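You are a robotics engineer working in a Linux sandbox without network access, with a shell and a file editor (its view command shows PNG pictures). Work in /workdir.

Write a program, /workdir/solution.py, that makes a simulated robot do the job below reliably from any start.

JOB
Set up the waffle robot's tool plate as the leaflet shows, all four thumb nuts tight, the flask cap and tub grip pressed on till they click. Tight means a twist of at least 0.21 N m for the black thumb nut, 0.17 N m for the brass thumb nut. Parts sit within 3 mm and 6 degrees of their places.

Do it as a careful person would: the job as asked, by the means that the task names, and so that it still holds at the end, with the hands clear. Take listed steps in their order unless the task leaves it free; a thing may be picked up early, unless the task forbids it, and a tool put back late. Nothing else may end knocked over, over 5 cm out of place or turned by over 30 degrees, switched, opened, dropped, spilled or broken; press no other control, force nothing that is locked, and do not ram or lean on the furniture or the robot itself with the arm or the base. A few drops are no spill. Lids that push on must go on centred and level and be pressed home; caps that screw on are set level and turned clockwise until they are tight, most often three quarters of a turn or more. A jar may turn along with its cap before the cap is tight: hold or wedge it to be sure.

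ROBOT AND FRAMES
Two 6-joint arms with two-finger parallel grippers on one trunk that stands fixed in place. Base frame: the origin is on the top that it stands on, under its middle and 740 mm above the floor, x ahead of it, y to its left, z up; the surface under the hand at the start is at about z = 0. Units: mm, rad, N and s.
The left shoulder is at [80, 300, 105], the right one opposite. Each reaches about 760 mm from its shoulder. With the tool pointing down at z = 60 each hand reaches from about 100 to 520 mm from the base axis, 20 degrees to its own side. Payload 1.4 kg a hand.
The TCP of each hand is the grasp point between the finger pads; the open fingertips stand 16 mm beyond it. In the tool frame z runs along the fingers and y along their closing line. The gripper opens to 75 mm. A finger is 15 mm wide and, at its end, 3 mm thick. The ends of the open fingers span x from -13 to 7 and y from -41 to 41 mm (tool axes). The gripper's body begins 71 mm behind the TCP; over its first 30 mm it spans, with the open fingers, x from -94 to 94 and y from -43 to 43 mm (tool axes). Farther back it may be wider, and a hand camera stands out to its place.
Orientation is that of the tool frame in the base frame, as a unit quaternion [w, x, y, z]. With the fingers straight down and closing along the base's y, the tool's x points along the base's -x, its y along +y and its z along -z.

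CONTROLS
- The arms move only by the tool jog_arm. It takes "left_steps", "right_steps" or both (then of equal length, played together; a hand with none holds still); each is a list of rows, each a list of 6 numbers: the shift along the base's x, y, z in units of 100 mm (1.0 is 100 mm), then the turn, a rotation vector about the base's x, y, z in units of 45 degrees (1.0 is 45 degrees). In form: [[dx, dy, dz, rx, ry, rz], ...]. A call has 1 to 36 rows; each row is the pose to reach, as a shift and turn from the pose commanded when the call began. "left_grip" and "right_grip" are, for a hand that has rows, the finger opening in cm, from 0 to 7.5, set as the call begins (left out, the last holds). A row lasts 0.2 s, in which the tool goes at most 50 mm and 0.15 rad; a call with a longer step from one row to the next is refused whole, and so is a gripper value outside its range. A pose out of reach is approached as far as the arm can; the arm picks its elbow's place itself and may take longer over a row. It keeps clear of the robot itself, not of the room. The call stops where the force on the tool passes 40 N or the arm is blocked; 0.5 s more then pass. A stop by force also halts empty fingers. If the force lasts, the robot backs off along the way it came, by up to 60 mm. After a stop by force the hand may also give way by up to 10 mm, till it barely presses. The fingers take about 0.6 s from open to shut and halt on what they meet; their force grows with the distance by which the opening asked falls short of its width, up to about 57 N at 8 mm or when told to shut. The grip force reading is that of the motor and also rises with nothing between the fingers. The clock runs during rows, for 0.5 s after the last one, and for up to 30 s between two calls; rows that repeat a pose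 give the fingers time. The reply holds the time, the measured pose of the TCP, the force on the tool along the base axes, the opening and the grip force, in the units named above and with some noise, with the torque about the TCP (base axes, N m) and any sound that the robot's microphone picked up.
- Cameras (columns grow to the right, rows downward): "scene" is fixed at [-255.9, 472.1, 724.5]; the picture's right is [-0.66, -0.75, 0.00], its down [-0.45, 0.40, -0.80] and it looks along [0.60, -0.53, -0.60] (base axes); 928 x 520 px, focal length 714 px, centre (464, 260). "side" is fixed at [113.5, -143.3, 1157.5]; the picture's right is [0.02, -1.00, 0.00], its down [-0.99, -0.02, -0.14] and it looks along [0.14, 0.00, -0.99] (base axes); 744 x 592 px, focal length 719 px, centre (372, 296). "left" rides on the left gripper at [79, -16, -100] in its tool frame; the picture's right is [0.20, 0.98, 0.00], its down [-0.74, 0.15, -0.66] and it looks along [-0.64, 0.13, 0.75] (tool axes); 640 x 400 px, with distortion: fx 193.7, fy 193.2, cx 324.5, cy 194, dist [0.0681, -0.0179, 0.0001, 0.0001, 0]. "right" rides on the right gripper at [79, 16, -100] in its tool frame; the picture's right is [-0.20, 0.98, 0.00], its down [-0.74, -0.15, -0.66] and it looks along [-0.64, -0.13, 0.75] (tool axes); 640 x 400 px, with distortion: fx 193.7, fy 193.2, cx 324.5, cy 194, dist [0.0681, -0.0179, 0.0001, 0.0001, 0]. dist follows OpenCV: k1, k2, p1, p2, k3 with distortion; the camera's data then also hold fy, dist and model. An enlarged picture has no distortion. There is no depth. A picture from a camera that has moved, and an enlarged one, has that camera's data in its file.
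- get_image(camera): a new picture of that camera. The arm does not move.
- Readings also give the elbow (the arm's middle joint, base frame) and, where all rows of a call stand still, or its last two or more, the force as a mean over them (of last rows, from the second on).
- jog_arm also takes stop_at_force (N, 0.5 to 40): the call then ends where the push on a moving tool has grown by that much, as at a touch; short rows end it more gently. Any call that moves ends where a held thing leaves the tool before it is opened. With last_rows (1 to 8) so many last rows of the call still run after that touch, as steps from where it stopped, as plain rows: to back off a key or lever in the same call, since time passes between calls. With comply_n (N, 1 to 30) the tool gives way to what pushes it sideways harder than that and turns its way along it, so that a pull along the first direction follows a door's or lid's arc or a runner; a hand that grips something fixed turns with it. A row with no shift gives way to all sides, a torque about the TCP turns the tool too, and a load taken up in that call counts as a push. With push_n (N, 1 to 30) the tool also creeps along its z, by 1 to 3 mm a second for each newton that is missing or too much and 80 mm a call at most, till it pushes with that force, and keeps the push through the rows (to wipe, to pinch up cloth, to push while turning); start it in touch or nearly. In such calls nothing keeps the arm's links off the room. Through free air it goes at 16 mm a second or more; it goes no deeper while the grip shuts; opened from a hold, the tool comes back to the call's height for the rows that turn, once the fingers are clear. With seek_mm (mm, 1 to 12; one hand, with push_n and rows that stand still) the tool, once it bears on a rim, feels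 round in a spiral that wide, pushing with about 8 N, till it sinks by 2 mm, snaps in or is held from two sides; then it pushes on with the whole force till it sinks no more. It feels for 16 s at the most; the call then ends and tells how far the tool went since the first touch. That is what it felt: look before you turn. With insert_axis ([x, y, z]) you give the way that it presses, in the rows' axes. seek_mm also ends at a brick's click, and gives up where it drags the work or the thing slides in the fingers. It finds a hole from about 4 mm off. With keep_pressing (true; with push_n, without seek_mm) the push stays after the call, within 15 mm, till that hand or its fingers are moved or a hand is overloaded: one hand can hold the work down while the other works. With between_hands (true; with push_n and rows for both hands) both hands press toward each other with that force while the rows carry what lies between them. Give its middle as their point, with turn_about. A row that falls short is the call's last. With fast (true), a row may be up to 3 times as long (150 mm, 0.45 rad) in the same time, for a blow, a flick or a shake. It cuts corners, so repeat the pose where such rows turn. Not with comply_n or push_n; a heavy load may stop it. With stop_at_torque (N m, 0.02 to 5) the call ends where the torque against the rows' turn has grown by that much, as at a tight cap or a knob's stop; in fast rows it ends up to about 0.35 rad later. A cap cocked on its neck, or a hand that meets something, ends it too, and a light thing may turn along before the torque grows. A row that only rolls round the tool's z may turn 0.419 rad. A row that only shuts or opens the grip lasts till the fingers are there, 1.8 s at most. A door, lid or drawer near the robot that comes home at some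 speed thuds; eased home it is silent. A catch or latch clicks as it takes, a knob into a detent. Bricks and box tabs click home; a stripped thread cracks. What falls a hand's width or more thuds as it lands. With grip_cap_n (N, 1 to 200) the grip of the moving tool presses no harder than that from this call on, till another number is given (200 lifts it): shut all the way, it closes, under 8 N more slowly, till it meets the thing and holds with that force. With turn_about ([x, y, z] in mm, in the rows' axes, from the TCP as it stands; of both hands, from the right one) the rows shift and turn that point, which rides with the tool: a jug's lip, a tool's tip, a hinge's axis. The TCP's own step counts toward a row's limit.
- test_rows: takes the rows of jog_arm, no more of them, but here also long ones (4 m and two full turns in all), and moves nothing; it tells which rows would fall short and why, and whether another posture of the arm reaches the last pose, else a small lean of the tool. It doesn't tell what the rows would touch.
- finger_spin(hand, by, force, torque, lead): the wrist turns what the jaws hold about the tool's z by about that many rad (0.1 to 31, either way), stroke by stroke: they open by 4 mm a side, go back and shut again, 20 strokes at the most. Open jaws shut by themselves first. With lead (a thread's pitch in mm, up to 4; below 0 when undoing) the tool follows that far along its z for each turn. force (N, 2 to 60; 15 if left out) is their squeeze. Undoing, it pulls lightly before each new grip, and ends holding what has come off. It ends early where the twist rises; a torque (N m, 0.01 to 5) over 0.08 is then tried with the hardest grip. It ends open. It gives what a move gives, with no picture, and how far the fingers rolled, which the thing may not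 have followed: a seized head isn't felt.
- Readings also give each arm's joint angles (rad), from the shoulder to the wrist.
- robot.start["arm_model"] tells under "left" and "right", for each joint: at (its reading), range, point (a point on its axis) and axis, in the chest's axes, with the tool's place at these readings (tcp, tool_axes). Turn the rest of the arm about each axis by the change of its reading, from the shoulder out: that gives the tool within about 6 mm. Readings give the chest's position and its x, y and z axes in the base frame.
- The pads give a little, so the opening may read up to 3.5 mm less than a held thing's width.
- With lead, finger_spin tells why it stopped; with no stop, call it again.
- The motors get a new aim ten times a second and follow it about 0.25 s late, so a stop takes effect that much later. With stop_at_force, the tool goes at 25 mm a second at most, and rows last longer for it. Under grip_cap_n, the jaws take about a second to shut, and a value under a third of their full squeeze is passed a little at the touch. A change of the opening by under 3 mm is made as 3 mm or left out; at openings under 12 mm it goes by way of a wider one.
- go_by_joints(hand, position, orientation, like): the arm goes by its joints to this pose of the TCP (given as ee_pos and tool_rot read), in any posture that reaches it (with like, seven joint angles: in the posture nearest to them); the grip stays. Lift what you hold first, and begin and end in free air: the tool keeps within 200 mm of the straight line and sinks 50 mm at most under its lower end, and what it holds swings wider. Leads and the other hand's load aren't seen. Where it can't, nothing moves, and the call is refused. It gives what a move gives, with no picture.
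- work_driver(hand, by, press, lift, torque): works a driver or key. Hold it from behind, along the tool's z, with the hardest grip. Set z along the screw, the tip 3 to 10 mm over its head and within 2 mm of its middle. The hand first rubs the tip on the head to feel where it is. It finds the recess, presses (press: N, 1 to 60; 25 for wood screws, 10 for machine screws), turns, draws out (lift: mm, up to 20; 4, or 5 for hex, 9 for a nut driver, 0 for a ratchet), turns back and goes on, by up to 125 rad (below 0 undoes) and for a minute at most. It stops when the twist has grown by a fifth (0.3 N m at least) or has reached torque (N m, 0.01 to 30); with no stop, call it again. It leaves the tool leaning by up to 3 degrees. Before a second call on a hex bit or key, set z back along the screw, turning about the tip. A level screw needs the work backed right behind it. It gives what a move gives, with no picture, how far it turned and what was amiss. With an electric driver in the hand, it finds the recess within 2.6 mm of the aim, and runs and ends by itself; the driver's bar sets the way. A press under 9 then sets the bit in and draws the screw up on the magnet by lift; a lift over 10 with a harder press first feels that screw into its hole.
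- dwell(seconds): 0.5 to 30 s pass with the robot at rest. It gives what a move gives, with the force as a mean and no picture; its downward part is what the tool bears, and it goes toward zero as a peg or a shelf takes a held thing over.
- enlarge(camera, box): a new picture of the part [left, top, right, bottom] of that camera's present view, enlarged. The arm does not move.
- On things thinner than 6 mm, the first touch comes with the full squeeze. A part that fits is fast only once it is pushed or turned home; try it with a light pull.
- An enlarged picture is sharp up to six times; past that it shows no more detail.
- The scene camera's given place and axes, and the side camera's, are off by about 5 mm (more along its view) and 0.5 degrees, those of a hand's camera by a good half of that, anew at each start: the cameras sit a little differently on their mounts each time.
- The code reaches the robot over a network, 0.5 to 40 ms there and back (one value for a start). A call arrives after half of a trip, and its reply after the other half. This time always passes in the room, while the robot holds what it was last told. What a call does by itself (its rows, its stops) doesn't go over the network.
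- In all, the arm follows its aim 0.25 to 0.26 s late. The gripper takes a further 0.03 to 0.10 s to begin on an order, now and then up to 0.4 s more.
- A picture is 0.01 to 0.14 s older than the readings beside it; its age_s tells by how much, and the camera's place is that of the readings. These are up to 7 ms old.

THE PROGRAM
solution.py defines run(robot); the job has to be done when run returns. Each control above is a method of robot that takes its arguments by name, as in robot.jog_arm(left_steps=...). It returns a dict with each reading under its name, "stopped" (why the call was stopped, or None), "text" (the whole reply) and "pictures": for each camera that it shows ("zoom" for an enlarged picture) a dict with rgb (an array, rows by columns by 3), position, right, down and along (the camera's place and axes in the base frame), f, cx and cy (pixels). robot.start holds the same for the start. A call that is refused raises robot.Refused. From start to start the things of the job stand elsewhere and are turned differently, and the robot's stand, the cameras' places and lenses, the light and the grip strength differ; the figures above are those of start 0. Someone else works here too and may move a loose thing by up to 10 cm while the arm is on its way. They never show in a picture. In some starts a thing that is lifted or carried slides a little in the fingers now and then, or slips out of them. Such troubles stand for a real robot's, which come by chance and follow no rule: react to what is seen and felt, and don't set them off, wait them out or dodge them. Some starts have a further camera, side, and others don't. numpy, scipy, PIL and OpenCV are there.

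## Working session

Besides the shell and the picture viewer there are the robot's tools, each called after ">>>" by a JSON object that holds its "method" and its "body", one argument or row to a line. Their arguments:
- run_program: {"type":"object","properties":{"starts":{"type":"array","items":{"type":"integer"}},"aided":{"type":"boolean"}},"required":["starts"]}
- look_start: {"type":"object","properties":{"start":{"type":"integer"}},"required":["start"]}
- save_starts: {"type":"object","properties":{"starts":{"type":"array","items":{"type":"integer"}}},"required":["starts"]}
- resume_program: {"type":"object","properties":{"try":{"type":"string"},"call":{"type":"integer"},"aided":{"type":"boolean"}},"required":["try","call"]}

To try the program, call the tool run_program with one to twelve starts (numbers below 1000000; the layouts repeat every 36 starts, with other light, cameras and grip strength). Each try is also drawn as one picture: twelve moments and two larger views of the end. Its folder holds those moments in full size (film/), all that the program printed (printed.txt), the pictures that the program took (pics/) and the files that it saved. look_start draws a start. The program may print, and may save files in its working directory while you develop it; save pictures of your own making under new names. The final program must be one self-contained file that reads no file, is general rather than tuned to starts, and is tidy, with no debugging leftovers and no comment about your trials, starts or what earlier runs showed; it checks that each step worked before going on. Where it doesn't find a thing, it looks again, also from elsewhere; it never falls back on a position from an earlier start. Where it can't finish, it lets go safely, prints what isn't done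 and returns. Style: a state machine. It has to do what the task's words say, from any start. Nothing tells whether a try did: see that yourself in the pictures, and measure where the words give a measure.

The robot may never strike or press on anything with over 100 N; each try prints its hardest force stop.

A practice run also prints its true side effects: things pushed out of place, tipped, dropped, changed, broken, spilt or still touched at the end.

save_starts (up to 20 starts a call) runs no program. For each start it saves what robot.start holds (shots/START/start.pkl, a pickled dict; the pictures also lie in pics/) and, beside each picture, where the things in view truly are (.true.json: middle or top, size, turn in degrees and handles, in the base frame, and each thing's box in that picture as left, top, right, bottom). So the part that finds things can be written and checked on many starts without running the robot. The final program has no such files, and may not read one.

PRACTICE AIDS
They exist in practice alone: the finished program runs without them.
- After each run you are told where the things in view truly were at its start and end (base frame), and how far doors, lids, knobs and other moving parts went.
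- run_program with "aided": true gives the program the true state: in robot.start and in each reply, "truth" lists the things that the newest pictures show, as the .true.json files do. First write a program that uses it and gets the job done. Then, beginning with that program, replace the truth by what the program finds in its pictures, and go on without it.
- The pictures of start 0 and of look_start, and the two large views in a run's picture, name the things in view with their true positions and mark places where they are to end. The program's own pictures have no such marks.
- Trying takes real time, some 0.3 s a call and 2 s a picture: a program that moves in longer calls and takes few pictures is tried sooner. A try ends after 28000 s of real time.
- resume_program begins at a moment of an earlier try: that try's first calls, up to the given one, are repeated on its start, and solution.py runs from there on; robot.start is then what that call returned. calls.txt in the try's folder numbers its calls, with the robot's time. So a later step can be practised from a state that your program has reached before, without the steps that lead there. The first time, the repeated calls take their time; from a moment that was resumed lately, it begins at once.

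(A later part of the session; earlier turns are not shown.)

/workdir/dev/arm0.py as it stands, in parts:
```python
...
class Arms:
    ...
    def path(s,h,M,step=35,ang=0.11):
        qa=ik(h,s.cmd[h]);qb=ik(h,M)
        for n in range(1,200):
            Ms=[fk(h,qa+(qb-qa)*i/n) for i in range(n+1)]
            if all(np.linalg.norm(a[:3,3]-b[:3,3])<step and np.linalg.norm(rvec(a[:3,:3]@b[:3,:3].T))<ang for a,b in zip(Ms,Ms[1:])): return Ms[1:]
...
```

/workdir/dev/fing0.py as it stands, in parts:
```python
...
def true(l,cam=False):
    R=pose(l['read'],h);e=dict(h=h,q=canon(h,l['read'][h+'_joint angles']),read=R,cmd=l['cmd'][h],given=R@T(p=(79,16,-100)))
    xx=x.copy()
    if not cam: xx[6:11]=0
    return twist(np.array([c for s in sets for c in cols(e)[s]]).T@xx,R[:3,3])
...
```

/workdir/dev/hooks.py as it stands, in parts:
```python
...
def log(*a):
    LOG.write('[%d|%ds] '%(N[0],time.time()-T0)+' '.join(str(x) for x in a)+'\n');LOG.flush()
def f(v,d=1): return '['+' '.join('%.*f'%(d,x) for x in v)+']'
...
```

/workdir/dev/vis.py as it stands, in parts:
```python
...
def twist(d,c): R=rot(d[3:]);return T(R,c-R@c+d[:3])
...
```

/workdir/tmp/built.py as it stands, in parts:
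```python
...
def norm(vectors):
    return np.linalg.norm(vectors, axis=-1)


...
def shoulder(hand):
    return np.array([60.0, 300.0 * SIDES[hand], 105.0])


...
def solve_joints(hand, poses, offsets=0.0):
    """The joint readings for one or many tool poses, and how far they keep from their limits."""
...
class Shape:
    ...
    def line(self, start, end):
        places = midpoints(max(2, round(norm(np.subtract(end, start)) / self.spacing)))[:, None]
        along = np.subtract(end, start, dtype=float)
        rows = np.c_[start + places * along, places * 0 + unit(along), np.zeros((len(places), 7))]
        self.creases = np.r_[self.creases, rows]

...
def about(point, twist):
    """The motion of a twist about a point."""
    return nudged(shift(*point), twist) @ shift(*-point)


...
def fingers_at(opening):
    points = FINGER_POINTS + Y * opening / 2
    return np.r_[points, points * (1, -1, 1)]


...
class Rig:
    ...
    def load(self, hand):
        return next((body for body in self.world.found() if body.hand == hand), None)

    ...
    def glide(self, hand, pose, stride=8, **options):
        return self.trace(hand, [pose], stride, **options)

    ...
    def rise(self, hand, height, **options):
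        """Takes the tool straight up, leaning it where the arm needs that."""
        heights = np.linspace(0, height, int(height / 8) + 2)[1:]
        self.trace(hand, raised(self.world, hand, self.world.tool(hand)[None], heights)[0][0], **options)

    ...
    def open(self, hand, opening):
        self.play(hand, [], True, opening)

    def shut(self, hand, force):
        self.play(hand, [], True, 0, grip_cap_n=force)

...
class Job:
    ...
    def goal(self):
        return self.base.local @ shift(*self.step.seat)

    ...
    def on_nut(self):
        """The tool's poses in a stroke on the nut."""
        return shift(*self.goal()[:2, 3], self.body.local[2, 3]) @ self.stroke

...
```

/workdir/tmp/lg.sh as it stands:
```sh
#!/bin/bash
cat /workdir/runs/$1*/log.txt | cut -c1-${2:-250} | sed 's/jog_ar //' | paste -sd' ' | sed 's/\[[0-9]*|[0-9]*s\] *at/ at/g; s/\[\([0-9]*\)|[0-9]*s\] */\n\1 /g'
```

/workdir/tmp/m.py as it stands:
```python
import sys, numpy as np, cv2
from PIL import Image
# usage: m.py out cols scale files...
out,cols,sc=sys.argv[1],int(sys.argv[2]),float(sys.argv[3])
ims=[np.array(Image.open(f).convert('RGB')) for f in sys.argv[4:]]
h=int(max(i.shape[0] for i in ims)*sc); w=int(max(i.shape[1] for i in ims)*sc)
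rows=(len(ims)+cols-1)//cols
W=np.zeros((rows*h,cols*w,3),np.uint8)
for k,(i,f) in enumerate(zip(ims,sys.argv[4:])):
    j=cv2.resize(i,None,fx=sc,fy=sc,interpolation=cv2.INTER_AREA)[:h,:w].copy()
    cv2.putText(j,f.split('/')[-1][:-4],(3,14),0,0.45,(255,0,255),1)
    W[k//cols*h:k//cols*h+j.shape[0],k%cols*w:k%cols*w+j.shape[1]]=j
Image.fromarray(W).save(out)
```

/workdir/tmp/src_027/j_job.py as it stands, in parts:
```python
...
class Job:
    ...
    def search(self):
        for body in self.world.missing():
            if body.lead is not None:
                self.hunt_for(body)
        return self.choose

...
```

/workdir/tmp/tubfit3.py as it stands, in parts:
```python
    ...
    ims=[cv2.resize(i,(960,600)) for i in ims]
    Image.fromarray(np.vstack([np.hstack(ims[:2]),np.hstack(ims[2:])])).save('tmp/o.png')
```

```bash
cd /workdir && cat > tmp/sc.py <<'EOF'
import pickle,re,collections,sys
sys.path[:0]=['src','dev']
from j_job import *
D=pickle.load(open('runs/029_start13/selfcol.pkl','rb'))
C=collections.Counter(re.sub(r'[-0-9.]+','#',t)[:150] for *_,t in D)
for k,v in C.most_common(12): print(v,repr(k))
for *_,t in D:
    if 'body' in t: print(t[:900]);break
EOF
python3 tmp/sc.py
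```

```text
364 'every row is in reach'
17 "right hand would fall short: row #, #, #, #, #, #, #, #, #, #, #, #, #, #, #, #, # (row #: the arm would meet the robot's body; short by # mm and # ra"
14 'right hand would fall short: row #, #, #, #, #, #, #, #, #, #, #, #, #, #, #, #, #, #, #, #, #, #, #, #, # (row #: joint # at its end (# is at the sho'
12 "right hand would fall short: row #, #, #, #, #, #, #, #, #, # (row #: the arm would meet the robot's body; short by # mm and # rad; no clear posture r"
12 "right hand would fall short: row #, #, #, #, #, #, #, #, #, #, #, #, #, #, #, #, #, #, #, #, #, #, #, #, # (row #: the arm would meet the robot's body"
11 "right hand would fall short: row #, #, #, #, #, #, #, #, #, #, #, #, # (row #: the arm would meet the robot's body; short by # mm and # rad; no clear "
11 "right hand would fall short: row #, #, #, #, #, #, #, #, #, #, #, #, #, #, #, #, #, #, #, # (row #: the arm would meet the robot's body; short by # mm"
11 "right hand would fall short: row #, #, #, #, #, #, #, #, #, #, #, #, #, #, #, #, #, # (row #: the arm would meet the robot's body; short by # mm and #"
11 "right hand would fall short: row #, #, #, #, #, #, #, #, #, #, #, #, #, #, #, #, #, #, # (row #: the arm would meet the robot's body; short by # mm an"
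10 "right hand would fall short: row #, #, #, #, #, #, #, #, # (row #: the arm would meet the robot's body; short by # mm and # rad; no clear posture reac"
10 "right hand would fall short: row #, #, #, #, #, #, #, #, #, #, #, #, #, #, # (row #: the arm would meet the robot's body; short by # mm and # rad; no "
10 "right hand would fall short: row #, #, #, #, #, #, #, #, #, #, #, #, #, #, #, # (row #: the arm would meet the robot's body; short by # mm and # rad; "
right hand would fall short: row 5, 6, 7, 8, 9, 10, 11, 12, 13 (row 5: the arm would meet the robot's body; short by 20.0 mm and 0.087 rad; no clear posture reaches the last pose from here)
```

```bash
cd /workdir && cat > tmp/sc.py <<'EOF'
import pickle,re,collections,sys
sys.path[:0]=['src','dev']
from j_job import *
import matplotlib;matplotlib.use('Agg');import matplotlib.pyplot as plt
D=pickle.load(open('runs/029_start13/selfcol.pkl','rb'))
good=[];bad=[];jl=[]
for hand,poses,npre,t in D:
    M=np.diag([1,-1,1,1.]) if hand=='left' else np.eye(4)
    poses=M@poses@M
    m=re.search(r'row ([\d, ]+) \(row (\d+): ([^;]*);',t)
    rows=[int(x)-1 for x in m[1].split(',')] if m else []
    good+=[p for i,p in enumerate(poses) if i not in rows]
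    if m and 'body' in m[3]: bad.append((poses[int(m[2])-1],int(m[2])-1>npre))
    elif m: jl.append((m[3][:12],np.round(solve_joints('right',poses[int(m[2])-1])[0]/DEG),int(m[2]),npre))
print(len(good),len(bad),sum(b for _,b in bad),len(jl))
for j in jl[:14]: print(j)
good=np.array(good);B=np.array([p for p,_ in bad]);edge=np.array([b for _,b in bad])
pickle.dump((good,B,edge),open('tmp/sc.pkl','wb'))
fig,ax=plt.subplots(1,2,figsize=(12,6))
ax[0].plot(good[:,1,3],good[:,0,3],'g.',ms=2);ax[0].plot(B[:,1,3],B[:,0,3],'r.');ax[0].axis('equal')
def wr(P): return (P@inv(FLANGE))[:,:3,3]-shoulder('right')
for P,c,ms in((good,'g.',2),(B,'r.',5)):
    w=wr(P);ax[1].plot(norm(w[:,:2]),w[:,2],c,ms=ms)
plt.tight_layout();plt.savefig('tmp/o.png',dpi=80)
EOF
python3 tmp/sc.py
```

```text
Traceback (most recent call last):
  File "/workdir/tmp/sc.py", line 4, in <module>
    import matplotlib;matplotlib.use('Agg');import matplotlib.pyplot as plt
    ^^^^^^^^^^^^^^^^^
ModuleNotFoundError: No module named 'matplotlib'
```

```bash
cd /workdir && python3 - <<'EOF'
s=open('tmp/sc.py').read()
s=s.replace("import matplotlib;matplotlib.use('Agg');import matplotlib.pyplot as plt\n","")
s=s[:s.index('fig,ax')]+'''
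im=np.full((620,1300,3),255,np.uint8)
def wr(P): return (P@inv(FLANGE))[:,:3,3]-shoulder('right')
for P,c,r in((good,(0,170,0),1),(B,(0,0,255),3)):
    for p,w in zip(P,wr(P)):
        cv2.circle(im,(int(200-p[1,3]),int(500-p[0,3])),r,c,-1)
        cv2.circle(im,(int(800+1.3*norm(w[:2])),int(560-2*w[2])),r,c,-1)
cv2.circle(im,(500,440),52,(0,0,0));cv2.circle(im,(200,500),58,(0,0,0))
for x in range(0,400,50): cv2.line(im,(int(800+1.3*x),0),(int(800+1.3*x),620),(200,200,200))
for x in range(0,400,50): cv2.line(im,(800,560-2*x),(1300,560-2*x),(200,200,200))
cv2.imwrite('tmp/o.png',im)
'''
open('tmp/sc.py','w').write(s)
EOF
python3 tmp/sc.py
```

```text
14048 249 134 37
('joint 6 at i', array([120., -23.,  47., -18., -43.,  71.]), 7, 7)
('joint 6 at i', array([109., -20.,  28.,  -9., -10.,  95.]), 8, 7)
('joint 4, 6 a', array([ 83., -26.,  33.,  -4.,  10., 105.]), 8, 7)
('joint 6 at i', array([97., -4., 10., -7.,  0., 99.]), 8, 7)
('joint 6 at i', array([ 94.,  -7.,  22., -15., -10.,  89.]), 8, 7)
('joint 4 at i', array([ 98.,  46., -44.,  -4., -10., 105.]), 8, 7)
('joint 6 at i', array([ 95., -16.,  26., -10., -20.,  88.]), 8, 7)
('joint 6 at i', array([ 92.,   1.,  17., -20., -30.,  94.]), 8, 7)
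('joint 6 at i', array([ -94.,  -49.,   50.,  -11.,   28., -110.]), 8, 7)
('joint 4, 6 a', array([ 94., -20.,  26.,  -7.,   0.,  92.]), 7, 7)
('joint 6 at i', array([-101.,  -28.,   55.,  -24.,   50.,  -86.]), 8, 7)
('joint 6 at i', array([ 89., -17.,  25., -14., -17.,  94.]), 7, 7)
('joint 6 at i', array([119., -20.,  42., -24., -44.,  80.]), 7, 7)
('joint 4 at i', array([100.,  43., -40.,  -4., -10.,  95.]), 8, 7)
```

View /workdir/tmp/o.png

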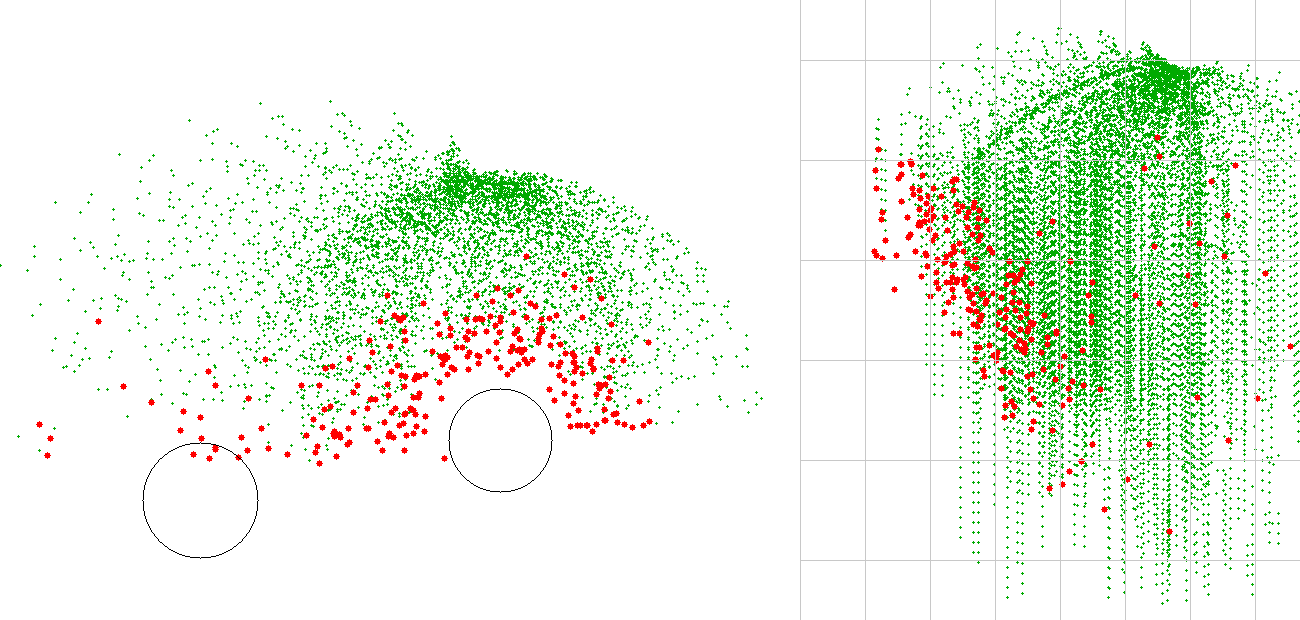

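```bash
cd /workdir && cat > tmp/sc2.py <<'EOF'
import pickle,sys
sys.path[:0]=['src','dev']
from j_job import *
from scipy.optimize import minimize
good,B,edge=pickle.load(open('tmp/sc.pkl','rb'))
def seg(P,a,b):
    d=b-a;t=np.clip(((P-a)*d).sum(-1)/(d*d).sum(-1),0,1);return norm(P-a-t[...,None]*d)
PT=np.r_[BODY_POINTS,fingers_at(75)[::6]]
def feats(T):
    P=np.einsum('nab,pb->npa',T[:,:3,:3],PT)+T[:,None,:3,3]
    q=solve_joints('right',T)[0];S=shoulder('right')
    o=np.c_[np.cos(q[:,0]),np.sin(q[:,0]),0*q[:,0]]
    a=S+20*o;b=a+264*(np.sin(q[:,1:2])*o+np.cos(q[:,1:2])*Z)
    d=[seg(P,S*(1,1,0),S),seg(P,a[:,None],b[:,None]),seg(P,np.zeros(3),np.array([0,0,60.])),seg(P,np.array([0,0,60.]),np.array([-300,0,800.])),seg(P,S*(1,-1,0),S*(1,-1,1))]
    return np.array([x.min(1) for x in d]).T,np.array([x.argmin(1) for x in d]).T
G,_=feats(good);F,I=feats(B)
print('good min',G.min(0).round(),np.percentile(G,0.5,axis=0).round())
own=norm(B[:,:2,3]-(60,-300))<200
np.set_printoptions(linewidth=200,suppress=True)
print(np.percentile(F[own&edge],[0,10,50,90,100],axis=0).round())
for f_,i,b,e in zip(F,I,B,edge):
    if f_[0]>68 and f_[1]>60: print(f_.round(),PT[i[0]].round(),b[:3,3].round(),e,(solve_joints('right',b)[0]/DEG).round())
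EOF
python3 tmp/sc2.py | head -70
```

```text
good min [16.  4. 24.  2. 84.] [ 42.  20.  57.  31. 108.]
[[ 32.   4.  34.  17. 282.]
 [ 53.  27. 110.  85. 351.]
 [ 73.  49. 261. 246. 493.]
 [ 96.  67. 362. 348. 630.]
 [146. 121. 416. 417. 715.]]
[223. 137.  31.  27. 234.] [ -6. -39.  16.] [ 42. -38.  92.] False [ 66.  29.  11.  -3.  37. -39.]
[233. 172.  59.   2. 226.] [ -44.  -95. -140.] [46.  6. 61.] True [ 90.   9.  18. -26. -10. -98.]
[ 77.  61. 289. 288. 539.] [ -9. -48. -62.] [ 172. -250.   78.] True [-26. -16.  51. -14.  23. -46.]
[ 96.  68. 382. 374. 656.] [  -8.  -88. -140.] [ 140. -424.   41.] True [-74. -25.  54. -28.  -0. -76.]
[257. 135.  39.  30. 196.] [ 92. -32. -95.] [ 52. -15. 107.] False [ 80.  24.  -4.  -4.  12. -35.]
[ 80.  62. 131.  90. 390.] [  8.  48. -62.] [  59. -177.   71.] True [108. -30.  49. -19.   0.  59.]
[285. 173.  96.  40. 243.] [ -6. -39.  16.] [ 69.  19. 136.] True [ 81.  14.  -3. -10.  -0. -65.]
[ 94.  64. 143. 142. 398.] [ -44.   95. -140.] [ 133. -169.   34.] True [ 55. -24.  53. -26.  20.  98.]
[215. 155.  77.  12. 302.] [ 6. 38. 16.] [ 49. -48. 134.] False [102.  -1.  14. -12.   0.  69.]
[100.  67.  98.  28. 315.] [ 6. 38. 16.] [  92. -167.  113.] False [104.  -2.  31.  -4. -16.  22.]
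[372. 190. 122.  83. 100.] [  -8.  -88. -140.] [ 44. 153.  69.] True [ 94.  41. -29. -16. -20. -78.]
[ 87.  63.  97.  88. 350.] [ -44.   95. -140.] [ 178. -181.   55.] True [ 88. -15.  55. -29. -28.  68.]
[ 84.  62. 359. 342. 645.] [  8.  48. -62.] [  85. -414.   72.] True [-64. -28.  47. -20.  -0.  37.]
[ 80.  65. 259. 242. 482.] [ 1. 38. 16.] [ 166. -339.  112.] True [ 27. -29.  45.  -5. -17.  56.]
[116.  97.  43.  39. 303.] [ 6. 38. 16.] [ 148. -173.   64.] True [ 93.   8.  40. -16. -26.  35.]
[248. 138.  52.  52. 143.] [ 104.   32. -115.] [89. 16. 62.] True [ 87.  30.  -7. -13.  -1.   8.]
[294. 203.  54.  47. 152.] [ -44.   95. -140.] [114.  76.  46.] True [ 88.  25.   2. -27.  -0.  90.]
[201. 140.  87.  19. 261.] [ 6. 38. 16.] [ 72. -62. 132.] False [104.  10.   8.  -3. -14.  42.]
[ 83.  66. 368. 346. 622.] [-26.  48. -62.] [ 109. -411.   81.] True [-60. -35.  48. -12.  10.  94.]
[ 82.  63. 178. 172. 412.] [-93.  48. -62.] [ 183. -203.   55.] True [ 54. -30.  53. -22.  -0. 109.]
[240. 182.  72.  24. 243.] [ 92. -32. -95.] [82. -1. 92.] True [ 83.   7.  14. -26.  -8. -57.]
[114.  81. 103. 103. 379.] [  8. -48. -62.] [  44. -137.   70.] True [ 47.   7.  47. -18.  38. -40.]
[264. 160. 104.   2. 264.] [ 1. 38. 16.] [ 62.  -1. 153.] False [108.  12.   1.  -6. -19.  70.]
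[ 94.  76. 111.  60. 372.] [  8.  48. -62.] [  72. -166.   72.] True [120. -16.  47. -18. -15.  49.]
[195. 102. 109.  39. 284.] [ 92.  32. -95.] [ 52. -68. 150.] False [94.  1.  8. -9.  0. 10.]
[134.  99.  73.   3. 282.] [ 6. 38. 16.] [  94. -130.  115.] False [102.   6.  23.  -3. -17.  31.]
[103.  81.  34.  17. 282.] [ 104.   32. -115.] [  64. -106.   24.] True [ 95.  -4.  42. -38.   0.  29.]
[363. 229.  81.  54.  96.] [  -8.  -88. -140.] [ 75. 160.  70.] True [ 93.  33. -15. -34. -26. -57.]
[106.  79.  85.  52. 340.] [  8.  48. -62.] [ 115. -158.   57.] True [102. -14.  49. -24. -17.  57.]
[207. 112.  48.  46. 217.] [ 92. -32. -95.] [ 62. -42. 101.] True [ 85.  15.   6. -11.   3. -16.]
[ 79.  61. 321. 318. 573.] [ 1. 38. 16.] [ 169. -343.   88.] True [-29. -34.  46.  -8.  20. 101.]
[218. 113.   8.   8. 177.] [ 6. 38. 16.] [101. -49.  74.] False [ 97.  30.   4.  -4. -19.  25.]
[252. 167.  95.  41. 223.] [ 6. 38. 16.] [114. -16. 121.] True [ 90.  14.   2. -10.  -8.  51.]
[ 95.  67. 135. 126. 405.] [-60. -50. -54.] [  72. -148.   66.] True [ 47. -24.  53. -23.  19. -72.]
[199. 183.  54.  45. 198.] [ 104.   32. -115.] [97. 48. 20.] True [ 82.   6.  36. -71.   6.  11.]
[100.  73.  79.  57. 331.] [  -8.   88. -140.] [ 142. -150.   33.] True [ 94. -12.  53. -34. -19.  68.]
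[ 80.  62. 207. 205. 407.] [-93. -48. -62.] [ 185. -194.   61.] True [  26.  -30.   51.  -21.   -0. -116.]
[ 79.  63.  93.  74. 357.] [  8.  48. -62.] [ 134. -198.   62.] True [102. -13.  52. -19. -23.  46.]
[107.  76. 116. 114. 371.] [  -8.  -88. -140.] [  62. -140.   45.] True [ 56. -13.  51. -28.  18. -61.]
[148. 109.  92.  28. 312.] [ 1. 38. 16.] [ 133. -133.  137.] False [107.  -0.  32.  -4. -35.  40.]
[115.  96.  67.  36. 295.] [ 104.  -32. -115.] [ 45. -88.  52.] True [ 92. -11.  40. -38.  -6. -34.]
[147. 115. 103.  52. 383.] [ 1. 38. 16.] [  37. -119.  133.] False [127. -15.  32.  -9. -19.  67.]
[124. 101.  60.  25. 324.] [  8.  48. -62.] [  69. -134.   51.] True [106. -10.  43. -27.  -8.  49.]
[ 82.  63. 188. 184. 428.] [-76.  48. -62.] [ 211. -298.  126.] True [ 59. -23.  49.  -7. -36.  59.]
[355. 188. 122. 109. 108.] [ -80.  -88. -140.] [ 61. 150.  72.] True [  85.   38.  -23.  -14.   -0. -109.]
[142. 108. 122.  54. 376.] [-72.  42. -44.] [  81. -114.  146.] False [122. -16.  34.  -8. -28.  70.]
[183. 139.  59.  27. 257.] [ 104.  -32. -115.] [ 42.  -9. 135.] False [ 95.  -4.  16. -31.  -7. -18.]
[111.  80.  90.  21. 320.] [ 6. 38. 16.] [  88. -154.  119.] False [108.  -3.  29.  -4. -19.  26.]
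[212. 137.  72.  18. 259.] [ 1. 38. 16.] [141. -66. 134.] False [101.   8.  20.  -8. -35.  57.]
[101.  74. 116.  74. 367.] [ -80.   88. -140.] [ 114. -102.  147.] False [123. -21.  48. -17. -49.  78.]
[ 95.  64. 127.  92. 385.] [-60. -50. -54.] [  66. -140.   56.] True [ 61. -27.  53. -26.  10. -88.]
[117.  63. 416. 417. 715.] [ -6. -39.  16.] [  72. -433.   46.] True [-96.  30.  25.  -6.   7.  -6.]
[102.  73. 112. 115. 393.] [  -8.  -88. -140.] [  66. -133.   42.] True [ 42.   2.  52. -29.  33. -51.]
[315. 216.  27.  30.  97.] [ -44.   95. -140.] [179. 102.  19.] True [ 95.  45.  -1. -35. -49.  78.]
[146. 121.  84.  31. 332.] [  8.  48. -62.] [  47. -116.   88.] True [105. -13.  35. -21.   0.  52.]
[ 78.  64. 351. 348. 617.] [ 92. -32. -95.] [ 148. -397.   27.] True [-66. -12.  51. -31.   6. -34.]
[222. 159.  64.   8. 270.] [ -80.  -88. -140.] [ 50. -15.  96.] True [  83.    1.   21.  -21.   -0. -102.]
[ 79.  61. 106. 104. 357.] [  -8.   88. -140.] [  91. -125.   16.] True [ 66. -25.  59. -45.  28.  69.]
[ 83.  63. 248. 244. 494.] [  8.  48. -62.] [ 177. -237.   64.] True [  9. -30.  51. -16.  30.  99.]
[ 79.  60. 372. 358. 647.] [-60. -50. -54.] [ 182. -382.   89.] True [-84. -25.  53. -16.  28. -66.]
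[ 99.  81. 395. 380. 660.] [  8.  48. -62.] [  74. -443.   70.] True [-68. -26.  47. -21.  -0.  67.]
[145.  98.  82.  29. 324.] [-42.  48. -62.] [ 131. -126.  136.] False [112.   1.  36.  -4. -40.  46.]
[ 80.  64. 320. 316. 555.] [  6.  38. -12.] [ 130. -394.   95.] True [ -6. -15.  46.  -9. -21.  41.]
[ 81.  64. 238. 218. 457.] [-26.  48. -62.] [ 180. -266.   79.] True [ 36. -35.  49. -14.  -0.  85.]
```

```bash
cd /workdir && sed -i 's/good+=\[p for i,p in enumerate(poses) if i not in rows\]/good+=[p for i,p in enumerate(poses) if i<min(rows+[99]) and i>=npre]/' tmp/sc.py && python3 tmp/sc.py >/dev/null && cat >> tmp/sc2.py <<'EOF'
print('-----')
F=F[edge]
for th in ((70,55,60,45,110),(80,62,65,55,115),(85,66,70,60,120),(100,70,75,60,125),(100,0,85,60,125),(110,0,85,60,125)):
    print(th,'bad missed',(F>th).all(1).sum(),'of',len(F),'good lost %.2f'%(1-(G>th).all(1).mean()))
for lo in range(40,130,10): print(lo,((G[:,0]>lo)&(G[:,0]<lo+10)).sum(),((F[:,0]>lo)&(F[:,0]<lo+10)&(F[:,3]>70)).sum())
EOF
python3 tmp/sc2.py | sed -n '1p;/-----/,$p'
```

```text
good min [16.  4. 24.  2. 92.] [ 39.  18.  52.  27. 107.]
-----
(70, 55, 60, 45, 110) bad missed 45 of 134 good lost 0.13
(80, 62, 65, 55, 115) bad missed 20 of 134 good lost 0.19
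(85, 66, 70, 60, 120) bad missed 6 of 134 good lost 0.23
(100, 70, 75, 60, 125) bad missed 3 of 134 good lost 0.30
(100, 0, 85, 60, 125) bad missed 4 of 134 good lost 0.29
(110, 0, 85, 60, 125) bad missed 2 of 134 good lost 0.35
40 75 4
50 98 13
60 180 20
70 382 40
80 593 18
90 556 6
100 637 2
110 669 2
120 573 0
```

```bash
cd /workdir && ls runs/028_start12/*.pkl | sed 's/.*\///' | paste -sd' ' && cat > dev/twist.py <<'EOF'
import hooks
rig=J.rig
def tr(tag):
    r=R.r.get_image(camera='scene');T=r.get('truth',[])
    r2=R.r.get_image(camera=J.hand);T=T+r2.get('truth',[])
    d={}
    for t in T:
        if any(k in t['name'] for k in('clamp','skewer','fork body','brass')): d[t['name'][:10]+'%d'%(t['middle'][1]//15)]=(t['middle'],t.get('turned',t.get('turn')))
    log('TRUE',tag,' '.join('%s %s %s'%(k[:10],f(v[0]),v[1]) for k,v in sorted(d.items())))
    return T
T=tr('start');log(T[:2])
s=J.choose
while s.__name__!='tighten':
    s=s();tr(s.__name__)
hand=J.hand
rig.shut(hand,200);twists=[0,0];P=J.on_nut()
for i in range(1,15):
    rig.glide(hand,P[i],touching=True)
    twists.append(rig.reply[hand+'_moment'][2]-np.median(J.drags or [0.1]));tr('step %d twist %.2f'%(i,twists[-1]))
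    if min(twists[-2:])>1.5*0.17: break
for k in range(1,8):
    rig.glide(hand,about(J.goal()[:3,3],np.r_[0,0,0,0,0,2.5*k*DEG])@P[i],touching=True);tr('back %d M %.2f'%(k,rig.reply[hand+'_moment'][2]))
rig.open(hand,36);tr('open');rig.rise(hand,28)
EOF
echo '{"keep":0,"pics":0,"resume":"028_start12/s0433_choose.pkl","script":"/workdir/dev/twist.py"}' > dev/cfg.json; python3 -c "
import json,glob
print(json.load(open(glob.glob('/workdir/shots/0/pics/*scene.true.json')[0]))[:1] if glob.glob('/workdir/shots/0/pics/*scene.true.json') else glob.glob('/workdir/shots/0/*'))" | cut -c1-600
```

```text
s0056_choose.pkl s0079_choose.pkl s0103_choose.pkl s0127_choose.pkl s0147_choose.pkl s0189_choose.pkl s0212_choose.pkl s0257_choose.pkl s0277_choose.pkl s0322_choose.pkl s0345_choose.pkl s0365_choose.pkl s0385_choose.pkl s0411_choose.pkl s0433_choose.pkl s0476_choose.pkl s0505_choose.pkl s0529_choose.pkl s0549_choose.pkl s0568_choose.pkl s0587_press.pkl s0593_choose.pkl s0611_press.pkl s0617_choose.pkl s0643_choose.pkl s0665_choose.pklTraceback (most recent call last):
  File "<string>", line 3, in <module>
    print(json.load(open(glob.glob('/workdir/shots/0/pics/*scene.true.json')[0]))[:1] if glob.glob('/workdir/shots/0/pics/*scene.true.json') else glob.glob('/workdir/shots/0/*'))
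          ~~~~~~~~~~~~~~~~~~~~~~~~~~~~~~~~~~~~~~~~~~~~~~~~~~~~~~~~~~~~~~~~~~~~~~~^^^^
KeyError: slice(None, 1, None)
```

```bash
cd /workdir && python3 -c "
import json,glob
print(json.load(open(glob.glob('/workdir/shots/0/pics/*scene.true.json')[0])))" | cut -c1-700
```

```text
{'time_s': 0.0, 'things': [{'name': 'fork dock', 'centre': [314.0, 127.0, 6.0], 'size': [70.0, 109.0, 12.0], 'yaw': 166.0, 'tilt': 0, 'foot_top_z': [0.0, 12.0], 'box': [346, 372, 429, 428]}, {'name': 'flask holder', 'centre': [141.0, -54.0, 18.0], 'size': [58.0, 113.0, 36.0], 'yaw': -163.0, 'tilt': 0, 'foot_top_z': [0.0, 36.0], 'box': [541, 362, 609, 447]}, {'name': 'tub cradle', 'centre': [271.0, -405.0, 8.0], 'size': [58.0, 185.0, 16.0], 'yaw': 98.0, 'tilt': 0, 'foot_top_z': [0.0, 16.0], 'box': [602, 238, 697, 297]}, {'name': 'fork body', 'centre': [505.0, -20.0, 23.0], 'size': [60.0, 44.0, 45.0], 'yaw': 155.0, 'tilt': 0, 'foot_top_z': [0.0, 45.0], 'box': [370, 272, 404, 308]}, {'name': 'f
```

```bash
cd /workdir && python3 - <<'EOF'
s=open('dev/twist.py').read()
s=s.replace("d[t['name'][:10]+'%d'%(t['middle'][1]//15)]=(t['middle'],t.get('turned',t.get('turn')))","d[t['name'][:9]+'%d'%(t['centre'][1]>-25 and 'skew' in t['name'])]=(t['centre'],t['yaw'])").replace("f(v[0]),v[1]","f(v[0],0),int(v[1])").replace("T=tr('start');log(T[:2])","tr('start')")
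s=s.replace("r=R.r.get_image(camera='scene');T=r.get('truth',[])","T=[]")
open('dev/twist.py','w').write(s)
EOF
```

```text
(no output)
```

>>> {"method": "resume_program", "body": {
  "try": "028_start12",
  "call": 433,
  "aided": true
}}

```text
start 12: the program ran to its end; ended at 800 s after 81 calls; force stops 0; side effects: none; picture: runs/030_start12/film.png
truly, at the start (base frame, mm): fork dock middle [217.0, 67.0, 6.0], turned 88.0 degrees; flask holder middle [377.0, 140.0, 18.0], turned -108.0 degrees; tub cradle middle [347.0, -406.0, 8.0], turned -75.0 degrees; fork body middle [570.0, 190.0, 23.0], turned 170.0 degrees; fork skewer middle [145.0, 191.0, 6.0], turned 97.0 degrees; fork skewer middle [198.0, 294.0, 6.0], turned 85.0 degrees; fork clamp middle [390.0, 260.0, 8.0], turned 41.0 degrees; small flask middle [587.0, -517.0, 46.0], turned -11.0 degrees; small batter tub middle [233.0, -530.0, 23.0], turned -103.0 degrees; corded pull block middle [505.0, -564.0, 16.0], turned 91.0 degrees; oil brush middle [441.0, -541.0, 36.0], turned 114.0 degrees; black thumb nut middle [438.0, 3.0, 8.0], turned -170.0 degrees; black thumb nut middle [166.0, -59.0, 8.0], turned 94.0 degrees; black thumb nut middle [522.0, -197.0, 8.0], turned -84.0 degrees; brass thumb nut middle [486.0, -75.0, 8.0], turned -174.0 degrees; flask cap middle [511.0, -335.0, 9.0], turned 148.0 degrees
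truly, at the end (base frame, mm): fork dock middle [276.0, -25.0, 18.0], turned -90.0 degrees; flask holder middle [279.0, -115.0, 30.0], turned -90.0 degrees; tub cradle middle [315.0, -201.0, 20.0], turned -90.0 degrees; fork body middle [304.0, -26.0, 38.0], turned 91.0 degrees; fork skewer middle [348.0, -6.0, 32.0], turned -90.0 degrees; fork skewer middle [348.0, -44.0, 32.0], turned -90.0 degrees; fork clamp middle [303.0, -26.0, 43.0], turned 90.0 degrees; small flask middle [587.0, -517.0, 46.0], turned -11.0 degrees; small batter tub middle [233.0, -530.0, 23.0], turned -103.0 degrees; corded pull block middle [505.0, -564.0, 16.0], turned 91.0 degrees; oil brush middle [441.0, -541.0, 36.0], turned 114.0 degrees; black thumb nut middle [237.0, -115.0, 30.0], turned -46.0 degrees; black thumb nut middle [237.0, -200.0, 30.0], turned -71.0 degrees; black thumb nut middle [237.0, -25.0, 30.0], turned -78.0 degrees; brass thumb nut middle [304.0, -26.0, 59.0], turned 161.0 degrees; flask cap middle [511.0, -335.0, 9.0], turned 148.0 degrees
```

```bash
cd /workdir && grep TRUE runs/030_start12/log.txt | sed 's/\[[0-9|s]*\] TRUE//; s/fork //g; s/brass thu0/nut/' | cut -c1-190
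```

```text
 start nut [303 -25 65] -160 body0 [303 -25 38] 90 clam0 [303 -26 43] 90 skew0 [347 -45 32] -90 skew1 [348 -7 32] -90
 reach_nut nut [303 -25 65] -160 body0 [303 -25 38] 90 clam0 [303 -26 43] 90 skew0 [347 -45 32] -90 skew1 [348 -7 32] -90
 run_down nut [303 -25 65] -160 body0 [303 -25 38] 90 clam0 [303 -26 43] 90 skew0 [347 -45 32] -90 skew1 [348 -7 32] -90
 run_down nut [304 -25 64] -35 body0 [304 -25 38] 89 clam0 [303 -26 43] 88 skew0 [347 -45 32] -92 skew1 [348 -7 32] -91
 run_down nut [304 -25 63] 92 body0 [304 -25 38] 89 clam0 [303 -26 43] 88 skew0 [347 -45 32] -92 skew1 [348 -7 32] -92
 run_down nut [304 -25 63] -143 body0 [304 -25 38] 89 clam0 [303 -26 43] 88 skew0 [347 -45 32] -92 skew1 [348 -7 32] -91
 run_down nut [304 -25 62] -18 body0 [304 -25 38] 89 clam0 [303 -25 43] 88 skew0 [347 -45 32] -92 skew1 [348 -7 32] -91
 run_down nut [304 -25 61] 107 body0 [304 -25 38] 89 clam0 [303 -25 43] 89 skew0 [347 -45 32] -91 skew1 [348 -7 32] -91
 run_down nut [304 -25 61] -128 body0 [304 -25 38] 89 clam0 [303 -26 43] 88 skew0 [347 -45 32] -92 skew1 [348 -7 32] -92
 run_down nut [304 -25 60] -2 body0 [304 -25 38] 89 clam0 [304 -25 43] 89 skew0 [348 -45 32] -91 skew1 [349 -7 32] -91
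 run_down nut [304 -25 59] 125 body0 [304 -25 38] 89 clam0 [303 -26 43] 88 skew0 [347 -45 32] -92 skew1 [349 -8 32] -92
 run_down nut [304 -25 59] -110 body0 [304 -25 38] 89 clam0 [304 -25 43] 88 skew0 [347 -45 32] -92 skew1 [349 -7 32] -92
 tighten nut [304 -25 59] -175 body0 [304 -25 38] 91 clam0 [303 -26 43] 90 skew0 [348 -44 32] -90 skew1 [348 -6 32] -90
 step 1 twist 0.06 nut [304 -25 59] -179 body0 [304 -25 39] 89 clam0 [303 -25 43] 88 skew0 [347 -46 32] -92 skew1 [349 -8 32] -92
 step 2 twist 0.10 nut [304 -25 59] 176 body0 [304 -25 39] 88 clam0 [303 -25 43] 87 skew0 [347 -46 32] -92 skew1 [349 -8 32] -92
 step 3 twist 0.13 nut [304 -25 59] 172 body0 [304 -25 39] 88 clam0 [303 -25 43] 87 skew0 [347 -46 32] -92 skew1 [349 -8 32] -92
 step 4 twist 0.24 nut [304 -25 59] 167 body0 [304 -25 39] 88 clam0 [303 -25 43] 87 skew0 [347 -46 32] -92 skew1 [349 -8 32] -93
 step 5 twist 0.20 nut [304 -25 59] 162 body0 [304 -25 39] 88 clam0 [303 -25 43] 86 skew0 [347 -46 32] -93 skew1 [349 -8 32] -93
 step 6 twist 0.22 nut [304 -25 59] 158 body0 [304 -25 39] 88 clam0 [303 -25 43] 86 skew0 [347 -46 32] -93 skew1 [349 -8 32] -93
 step 7 twist 0.30 nut [303 -25 59] 153 body0 [304 -25 39] 88 clam0 [303 -25 43] 86 skew0 [347 -46 32] -93 skew1 [349 -8 32] -93
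 step 8 twist 0.38 nut [304 -25 59] 148 body0 [304 -25 39] 88 clam0 [303 -25 43] 85 skew0 [347 -46 32] -93 skew1 [349 -8 32] -93
 back 1 M 0.05 nut [304 -25 59] 148 body0 [304 -25 39] 89 clam0 [303 -25 43] 86 skew0 [347 -46 32] -93 skew1 [349 -8 32] -93
 back 2 M -0.02 nut [303 -25 59] 150 body0 [303 -25 39] 90 clam0 [303 -25 43] 87 skew0 [347 -45 32] -91 skew1 [348 -7 32] -91
 back 3 M -0.28 nut [304 -25 59] 151 body0 [304 -25 39] 91 clam0 [303 -25 43] 89 skew0 [348 -44 32] -90 skew1 [348 -6 32] -90
 back 4 M -0.31 nut [304 -26 59] 153 body0 [304 -25 39] 91 clam0 [303 -26 43] 89 skew0 [348 -44 32] -90 skew1 [348 -6 33] -90
 back 5 M -0.33 nut [304 -26 59] 156 body0 [304 -25 39] 91 clam0 [303 -26 43] 89 skew0 [348 -44 32] -90 skew1 [348 -6 33] -90
 back 6 M -0.25 nut [304 -26 59] 158 body0 [304 -25 39] 91 clam0 [303 -26 43] 90 skew0 [348 -44 32] -89 skew1 [348 -6 32] -89
 back 7 M -0.33 nut [304 -26 59] 161 body0 [304 -25 39] 91 clam0 [303 -26 43] 90 skew0 [348 -44 32] -89 skew1 [347 -6 33] -89
 open nut [304 -26 59] 161 body0 [304 -26 38] 91 clam0 [303 -26 43] 90 skew0 [348 -44 32] -90 skew1 [348 -6 32] -90
```

```bash
cd /workdir && tmp/lg.sh 028_start14 170 | awk '($1>=295 && $1<=309) || ($1>=411 && $1<=433)' | sed 's/ M \[[^]]*\]//' | cut -c1-140; R=runs/028_start14; grep -E "^\[(30[0-9]|41[0-9]|42[0-9]|43[0-3])\|.* view" $R/log.txt | awk '{print $3}' | paste -sd' '
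```

```text
295 view 67 right plate 0.93 cradle 0.97 holder 0.99 dock 0.98 clamp 0.96 nut 0.93 flask 0.69 brass 0.95 cap 0.94 
295 hunt nut 22 poses -> [111.0 -95.8 14.6][25 -113 -113] 2s 
295 CHOOSE black nut of the flask holder try 2 missing [] 
295 APPROACH nut right w28 tilt -9 skew 20 at [111 -96 14] -> [252 -449 14] 
296 r 18 [-80.3 63.3 -80.4]  -> [110.4 -74.6 120.8] F [1 -0 1] gap 74.9 0.0  stops so far: 5, the hardest at 47 N t460  at [0.3 3.6 0.0] 
297 r 1 [0.0 0.0 0.0] {'right_grip': 5.95} -> [110.9 -74.9 120.4] F [0 0 1] gap 59.8 0.0  stops so far: 5, the hardest at 47 N t461 
298 view 68 right cap 1.00 nut 0.71 
299 r 5 [-0.2 -3.0 -65.3]  -> [110.7 -77.3 55.5] F [1 -1 2] gap 59.8 0.1  stops so far: 5, the hardest at 47 N t463  at [1.2 0.4 -0.3] 
300 view 69 right nut 0.71 cap 0.98 
301 r 2 [-1.3 -0.2 -19.7]  -> [109.1 -77.8 35.7] F [3 2 -0] gap 59.8 0.0  stops so far: 5, the hardest at 47 N t464  at [-0.0 -0.2 -0.2] 
302 view 70 right nut 0.67 cap 0.99 
302 GRASP  
303 r 1 [-1.0 0.6 -5.5]  -> [109.4 -76.7 30.1] F [-1 -1 2] gap 59.8 0.1  stops so far: 5, the hardest at 47 N t465  at [0.8 0.8 0.2] 
304 r 1 [-0.1 -0.0 1.0]  -> [109.2 -76.8 30.2] F [-0 0 0] gap 59.8 0.0  stops so far: 5, the hardest at 47 N t466  at [0.6 0.7 0.3] 
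305 r 1 [-0.3 -0.3 -0.1]  -> [109.1 -76.8 30.1] F [-1 -0 1] gap 59.8 0.0  stops so far: 5, the hardest at 47 N t466  at [0.5 0.7 0.2] 
306 r 1 [-0.4 -0.6 -5.3]  -> [108.1 -77.8 25.4] F [-0 0 1] gap 59.8 0.0  stops so far: 5, the hardest at 47 N t467  at [-0.5 -0.3 -0.5] 
307 r 1 [0.0 0.0 0.0] {'grip_cap_n': 200.0, 'right_grip': 0.0} -> [104.2 -81.6 26.6] F [-1 -3 1] gap 10.1 57.9  stops so far: 5, the 
308 r 1 [0.0 0.0 0.0] {'right_grip': 5.95} -> [106.9 -79.0 25.1] F [0 -0 0] gap 59.8 0.0  stops so far: 5, the hardest at 47 N t469 
309 r 4 [-2.0 -2.5 30.3]  -> [106.3 -80.0 53.7] F [0 0 -2] gap 59.8 0.2  stops so far: 5, the hardest at 47 N t471  at [-0.7 -0.9 0.5] 
309 SEARCH  
411 view 87 right plate 0.93 cradle 0.98 holder 0.98 dock 0.96 clamp 0.96 nut 0.94 flask 0.66 brass 0.95 cap 0.95 
411 hunt nut 22 poses -> [86.2 -92.8 12.3][37 92 110] 2s 
411 CHOOSE black nut of the flask holder try 5 missing [] 
411 APPROACH nut right w28 tilt -30 skew 0 at [85 -92 12] -> final 
412 r 9 [-106.0 69.2 -86.2]  -> [88.5 -70.8 113.9] F [0 -1 -1] gap 74.9 0.1  stops so far: 12, the hardest at 47 N t659  at [0.2 2.8 -4.6] 
413 r 1 [0.0 0.0 0.0] {'right_grip': 4.2} -> [88.4 -71.3 113.6] F [0 -0 2] gap 42.0 0.2  stops so far: 12, the hardest at 47 N t660 
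414 view 88 right brass 0.91 cap 1.00 nut 0.56 
415 r 5 [-2.0 -4.1 -62.9]  -> [85.9 -76.1 51.7] F [-0 0 2] gap 42.0 0.1  stops so far: 12, the hardest at 47 N t662  at [-0.6 -0.9 -0.3] 
416 view 89 right nut 0.62 cap 1.00 
417 r 2 [-0.5 1.2 -22.2]  -> [86.1 -75.1 29.1] F [0 1 2] gap 42.0 0.1  stops so far: 12, the hardest at 47 N t663  at [0.2 -0.1 -0.6] 
418 view 90 right nut 0.65 
418 GRASP  
419 r 1 [0.8 2.9 -5.0]  -> [86.3 -72.3 24.0] F [-1 -4 0] gap 42.0 0.1  stops so far: 12, the hardest at 47 N t664  at [0.3 2.5 0.4] 
420 r 1 [-1.5 -6.6 1.4]  -> [86.1 -76.6 24.3] F [-0 -1 2] gap 42.0 0.1  stops so far: 12, the hardest at 47 N t664  at [0.1 -1.8 0.7] 
421 r 1 [1.4 5.3 -0.9]  -> [86.2 -73.6 23.5] F [0 2 -2] gap 42.0 0.1  stops so far: 12, the hardest at 47 N t665  at [0.1 1.2 -0.1] 
422 r 1 [-0.4 -2.5 -5.6]  -> [85.8 -75.1 19.5] F [-0 -0 3] gap 42.0 0.1  stops so far: 12, the hardest at 47 N t666  at [-0.3 -0.3 -0.1] 
423 r 1 [0.0 0.0 0.0] {'grip_cap_n': 200.0, 'right_grip': 0.0} -> [85.8 -75.5 19.1] F [0 -0 1] gap 26.6 57.6  stops so far: 12, the  
424 r 2 [-0.1 -0.3 11.8]  -> [86.1 -74.6 27.6] F [0 1 -2] gap 26.6 57.8  stops so far: 12, the hardest at 47 N t668  at [0.3 1.0 0.5] 
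425 view 91 right nut 0.66 
425 held err [-148.5 -78.0 1.2][-84.7 18.6 -43.1] slide [0.1 -0.3 -1.0][0.3 1.3 -0.3] 
425 CARRY  
426 r 21 [144.7 58.0 35.5]  -> [231.1 -17.4 65.4] F [-1 -0 2] gap 26.6 57.3  stops so far: 12, the hardest at 47 N t673  at [1.1 -0.2 -0.2] 
427 view 92 right holder 0.97 dock 0.98 plate 0.93 clamp 0.98 nut 0.60 
427 held err [-0.9 -2.1 21.2][-2.0 0.7 0.1] slide [0.2 -0.3 -0.8][0.3 1.7 -0.3] 
427 ALIGN  
428 r 1 [0.8 1.1 -6.4]  -> [232.0 -16.8 57.7] F [0 0 2] gap 26.6 57.8  stops so far: 12, the hardest at 47 N t674  at [-0.0 -0.6 -0.4] 
429 view 93 right holder 0.99 dock 0.98 plate 0.95 nut 0.99 clamp 0.94 nut 0.65 
429 held err [-0.7 -0.8 13.3][-0.5 0.0 0.3] slide [0.3 -0.1 -0.7][0.3 2.2 -0.4] 
429 INSERT [-0.7 -0.8 13.3][-0.5 0.0 0.3] 
430 r 3 [0.2 -0.0 -9.2]  -> [232.0 -16.8 49.6] F [-0 0 3] gap 26.6 57.8  stops so far: 12, the hardest at 47 N t675  at [-0.4 -0.3 0.3] 
430 RELEASE [-0.4 -0.4 5.2][-0.3 -0.1 0.1] 
431 r 1 [0.0 0.0 0.0] {'right_grip': 3.3} -> [231.8 -16.8 49.4] F [0 1 2] gap 32.5 0.0  stops so far: 12, the hardest at 47 N t676 
432 r 4 [-0.5 -0.4 31.8]  -> [231.9 -15.5 80.0] F [0 1 -3] gap 32.5 0.0  stops so far: 12, the hardest at 47 N t678  at [-0.0 1.4 2.5] 
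433 view 94 right body 0.90 holder 0.85 dock 1.00 plate 0.90 clamp 0.97 nut 0.36 
433 SEARCH  
69 70 87 88 89 90 91 92 93 94
```

```bash
cd /workdir && R=runs/028_start14 && python3 tmp/m.py tmp/o.jpg 3 0.75 $R/v068.jpg $R/v070.jpg $R/v090.jpg $R/v091.jpg $R/v093.jpg $R/v094.jpg; grep -n "def nut_shape" -A16 src/c_shapes.py
```

```text
246:def nut_shape(diameter, collar, bore):
247-    shape = Shape()
248-    shape.rod(0, 0, diameter, 5, 16)
249-    shape.rod(0, 0, collar, 0, 5, rings=('foot',))
250-    shape.disc(0, 0, bore, 16, 'rim')
251-    shape.disc(0, 0, bore, 0, 'mouth')
252-    return shape
253-
254-
255-def cap_shape():
256-    shape = Shape()
257-    shape.rod(0, 0, 29, 0, 17.5)
258-    shape.disc(0, 0, 22, 0, 'mouth')
259-    return shape
260-
261-
262-def flask_shape():
```

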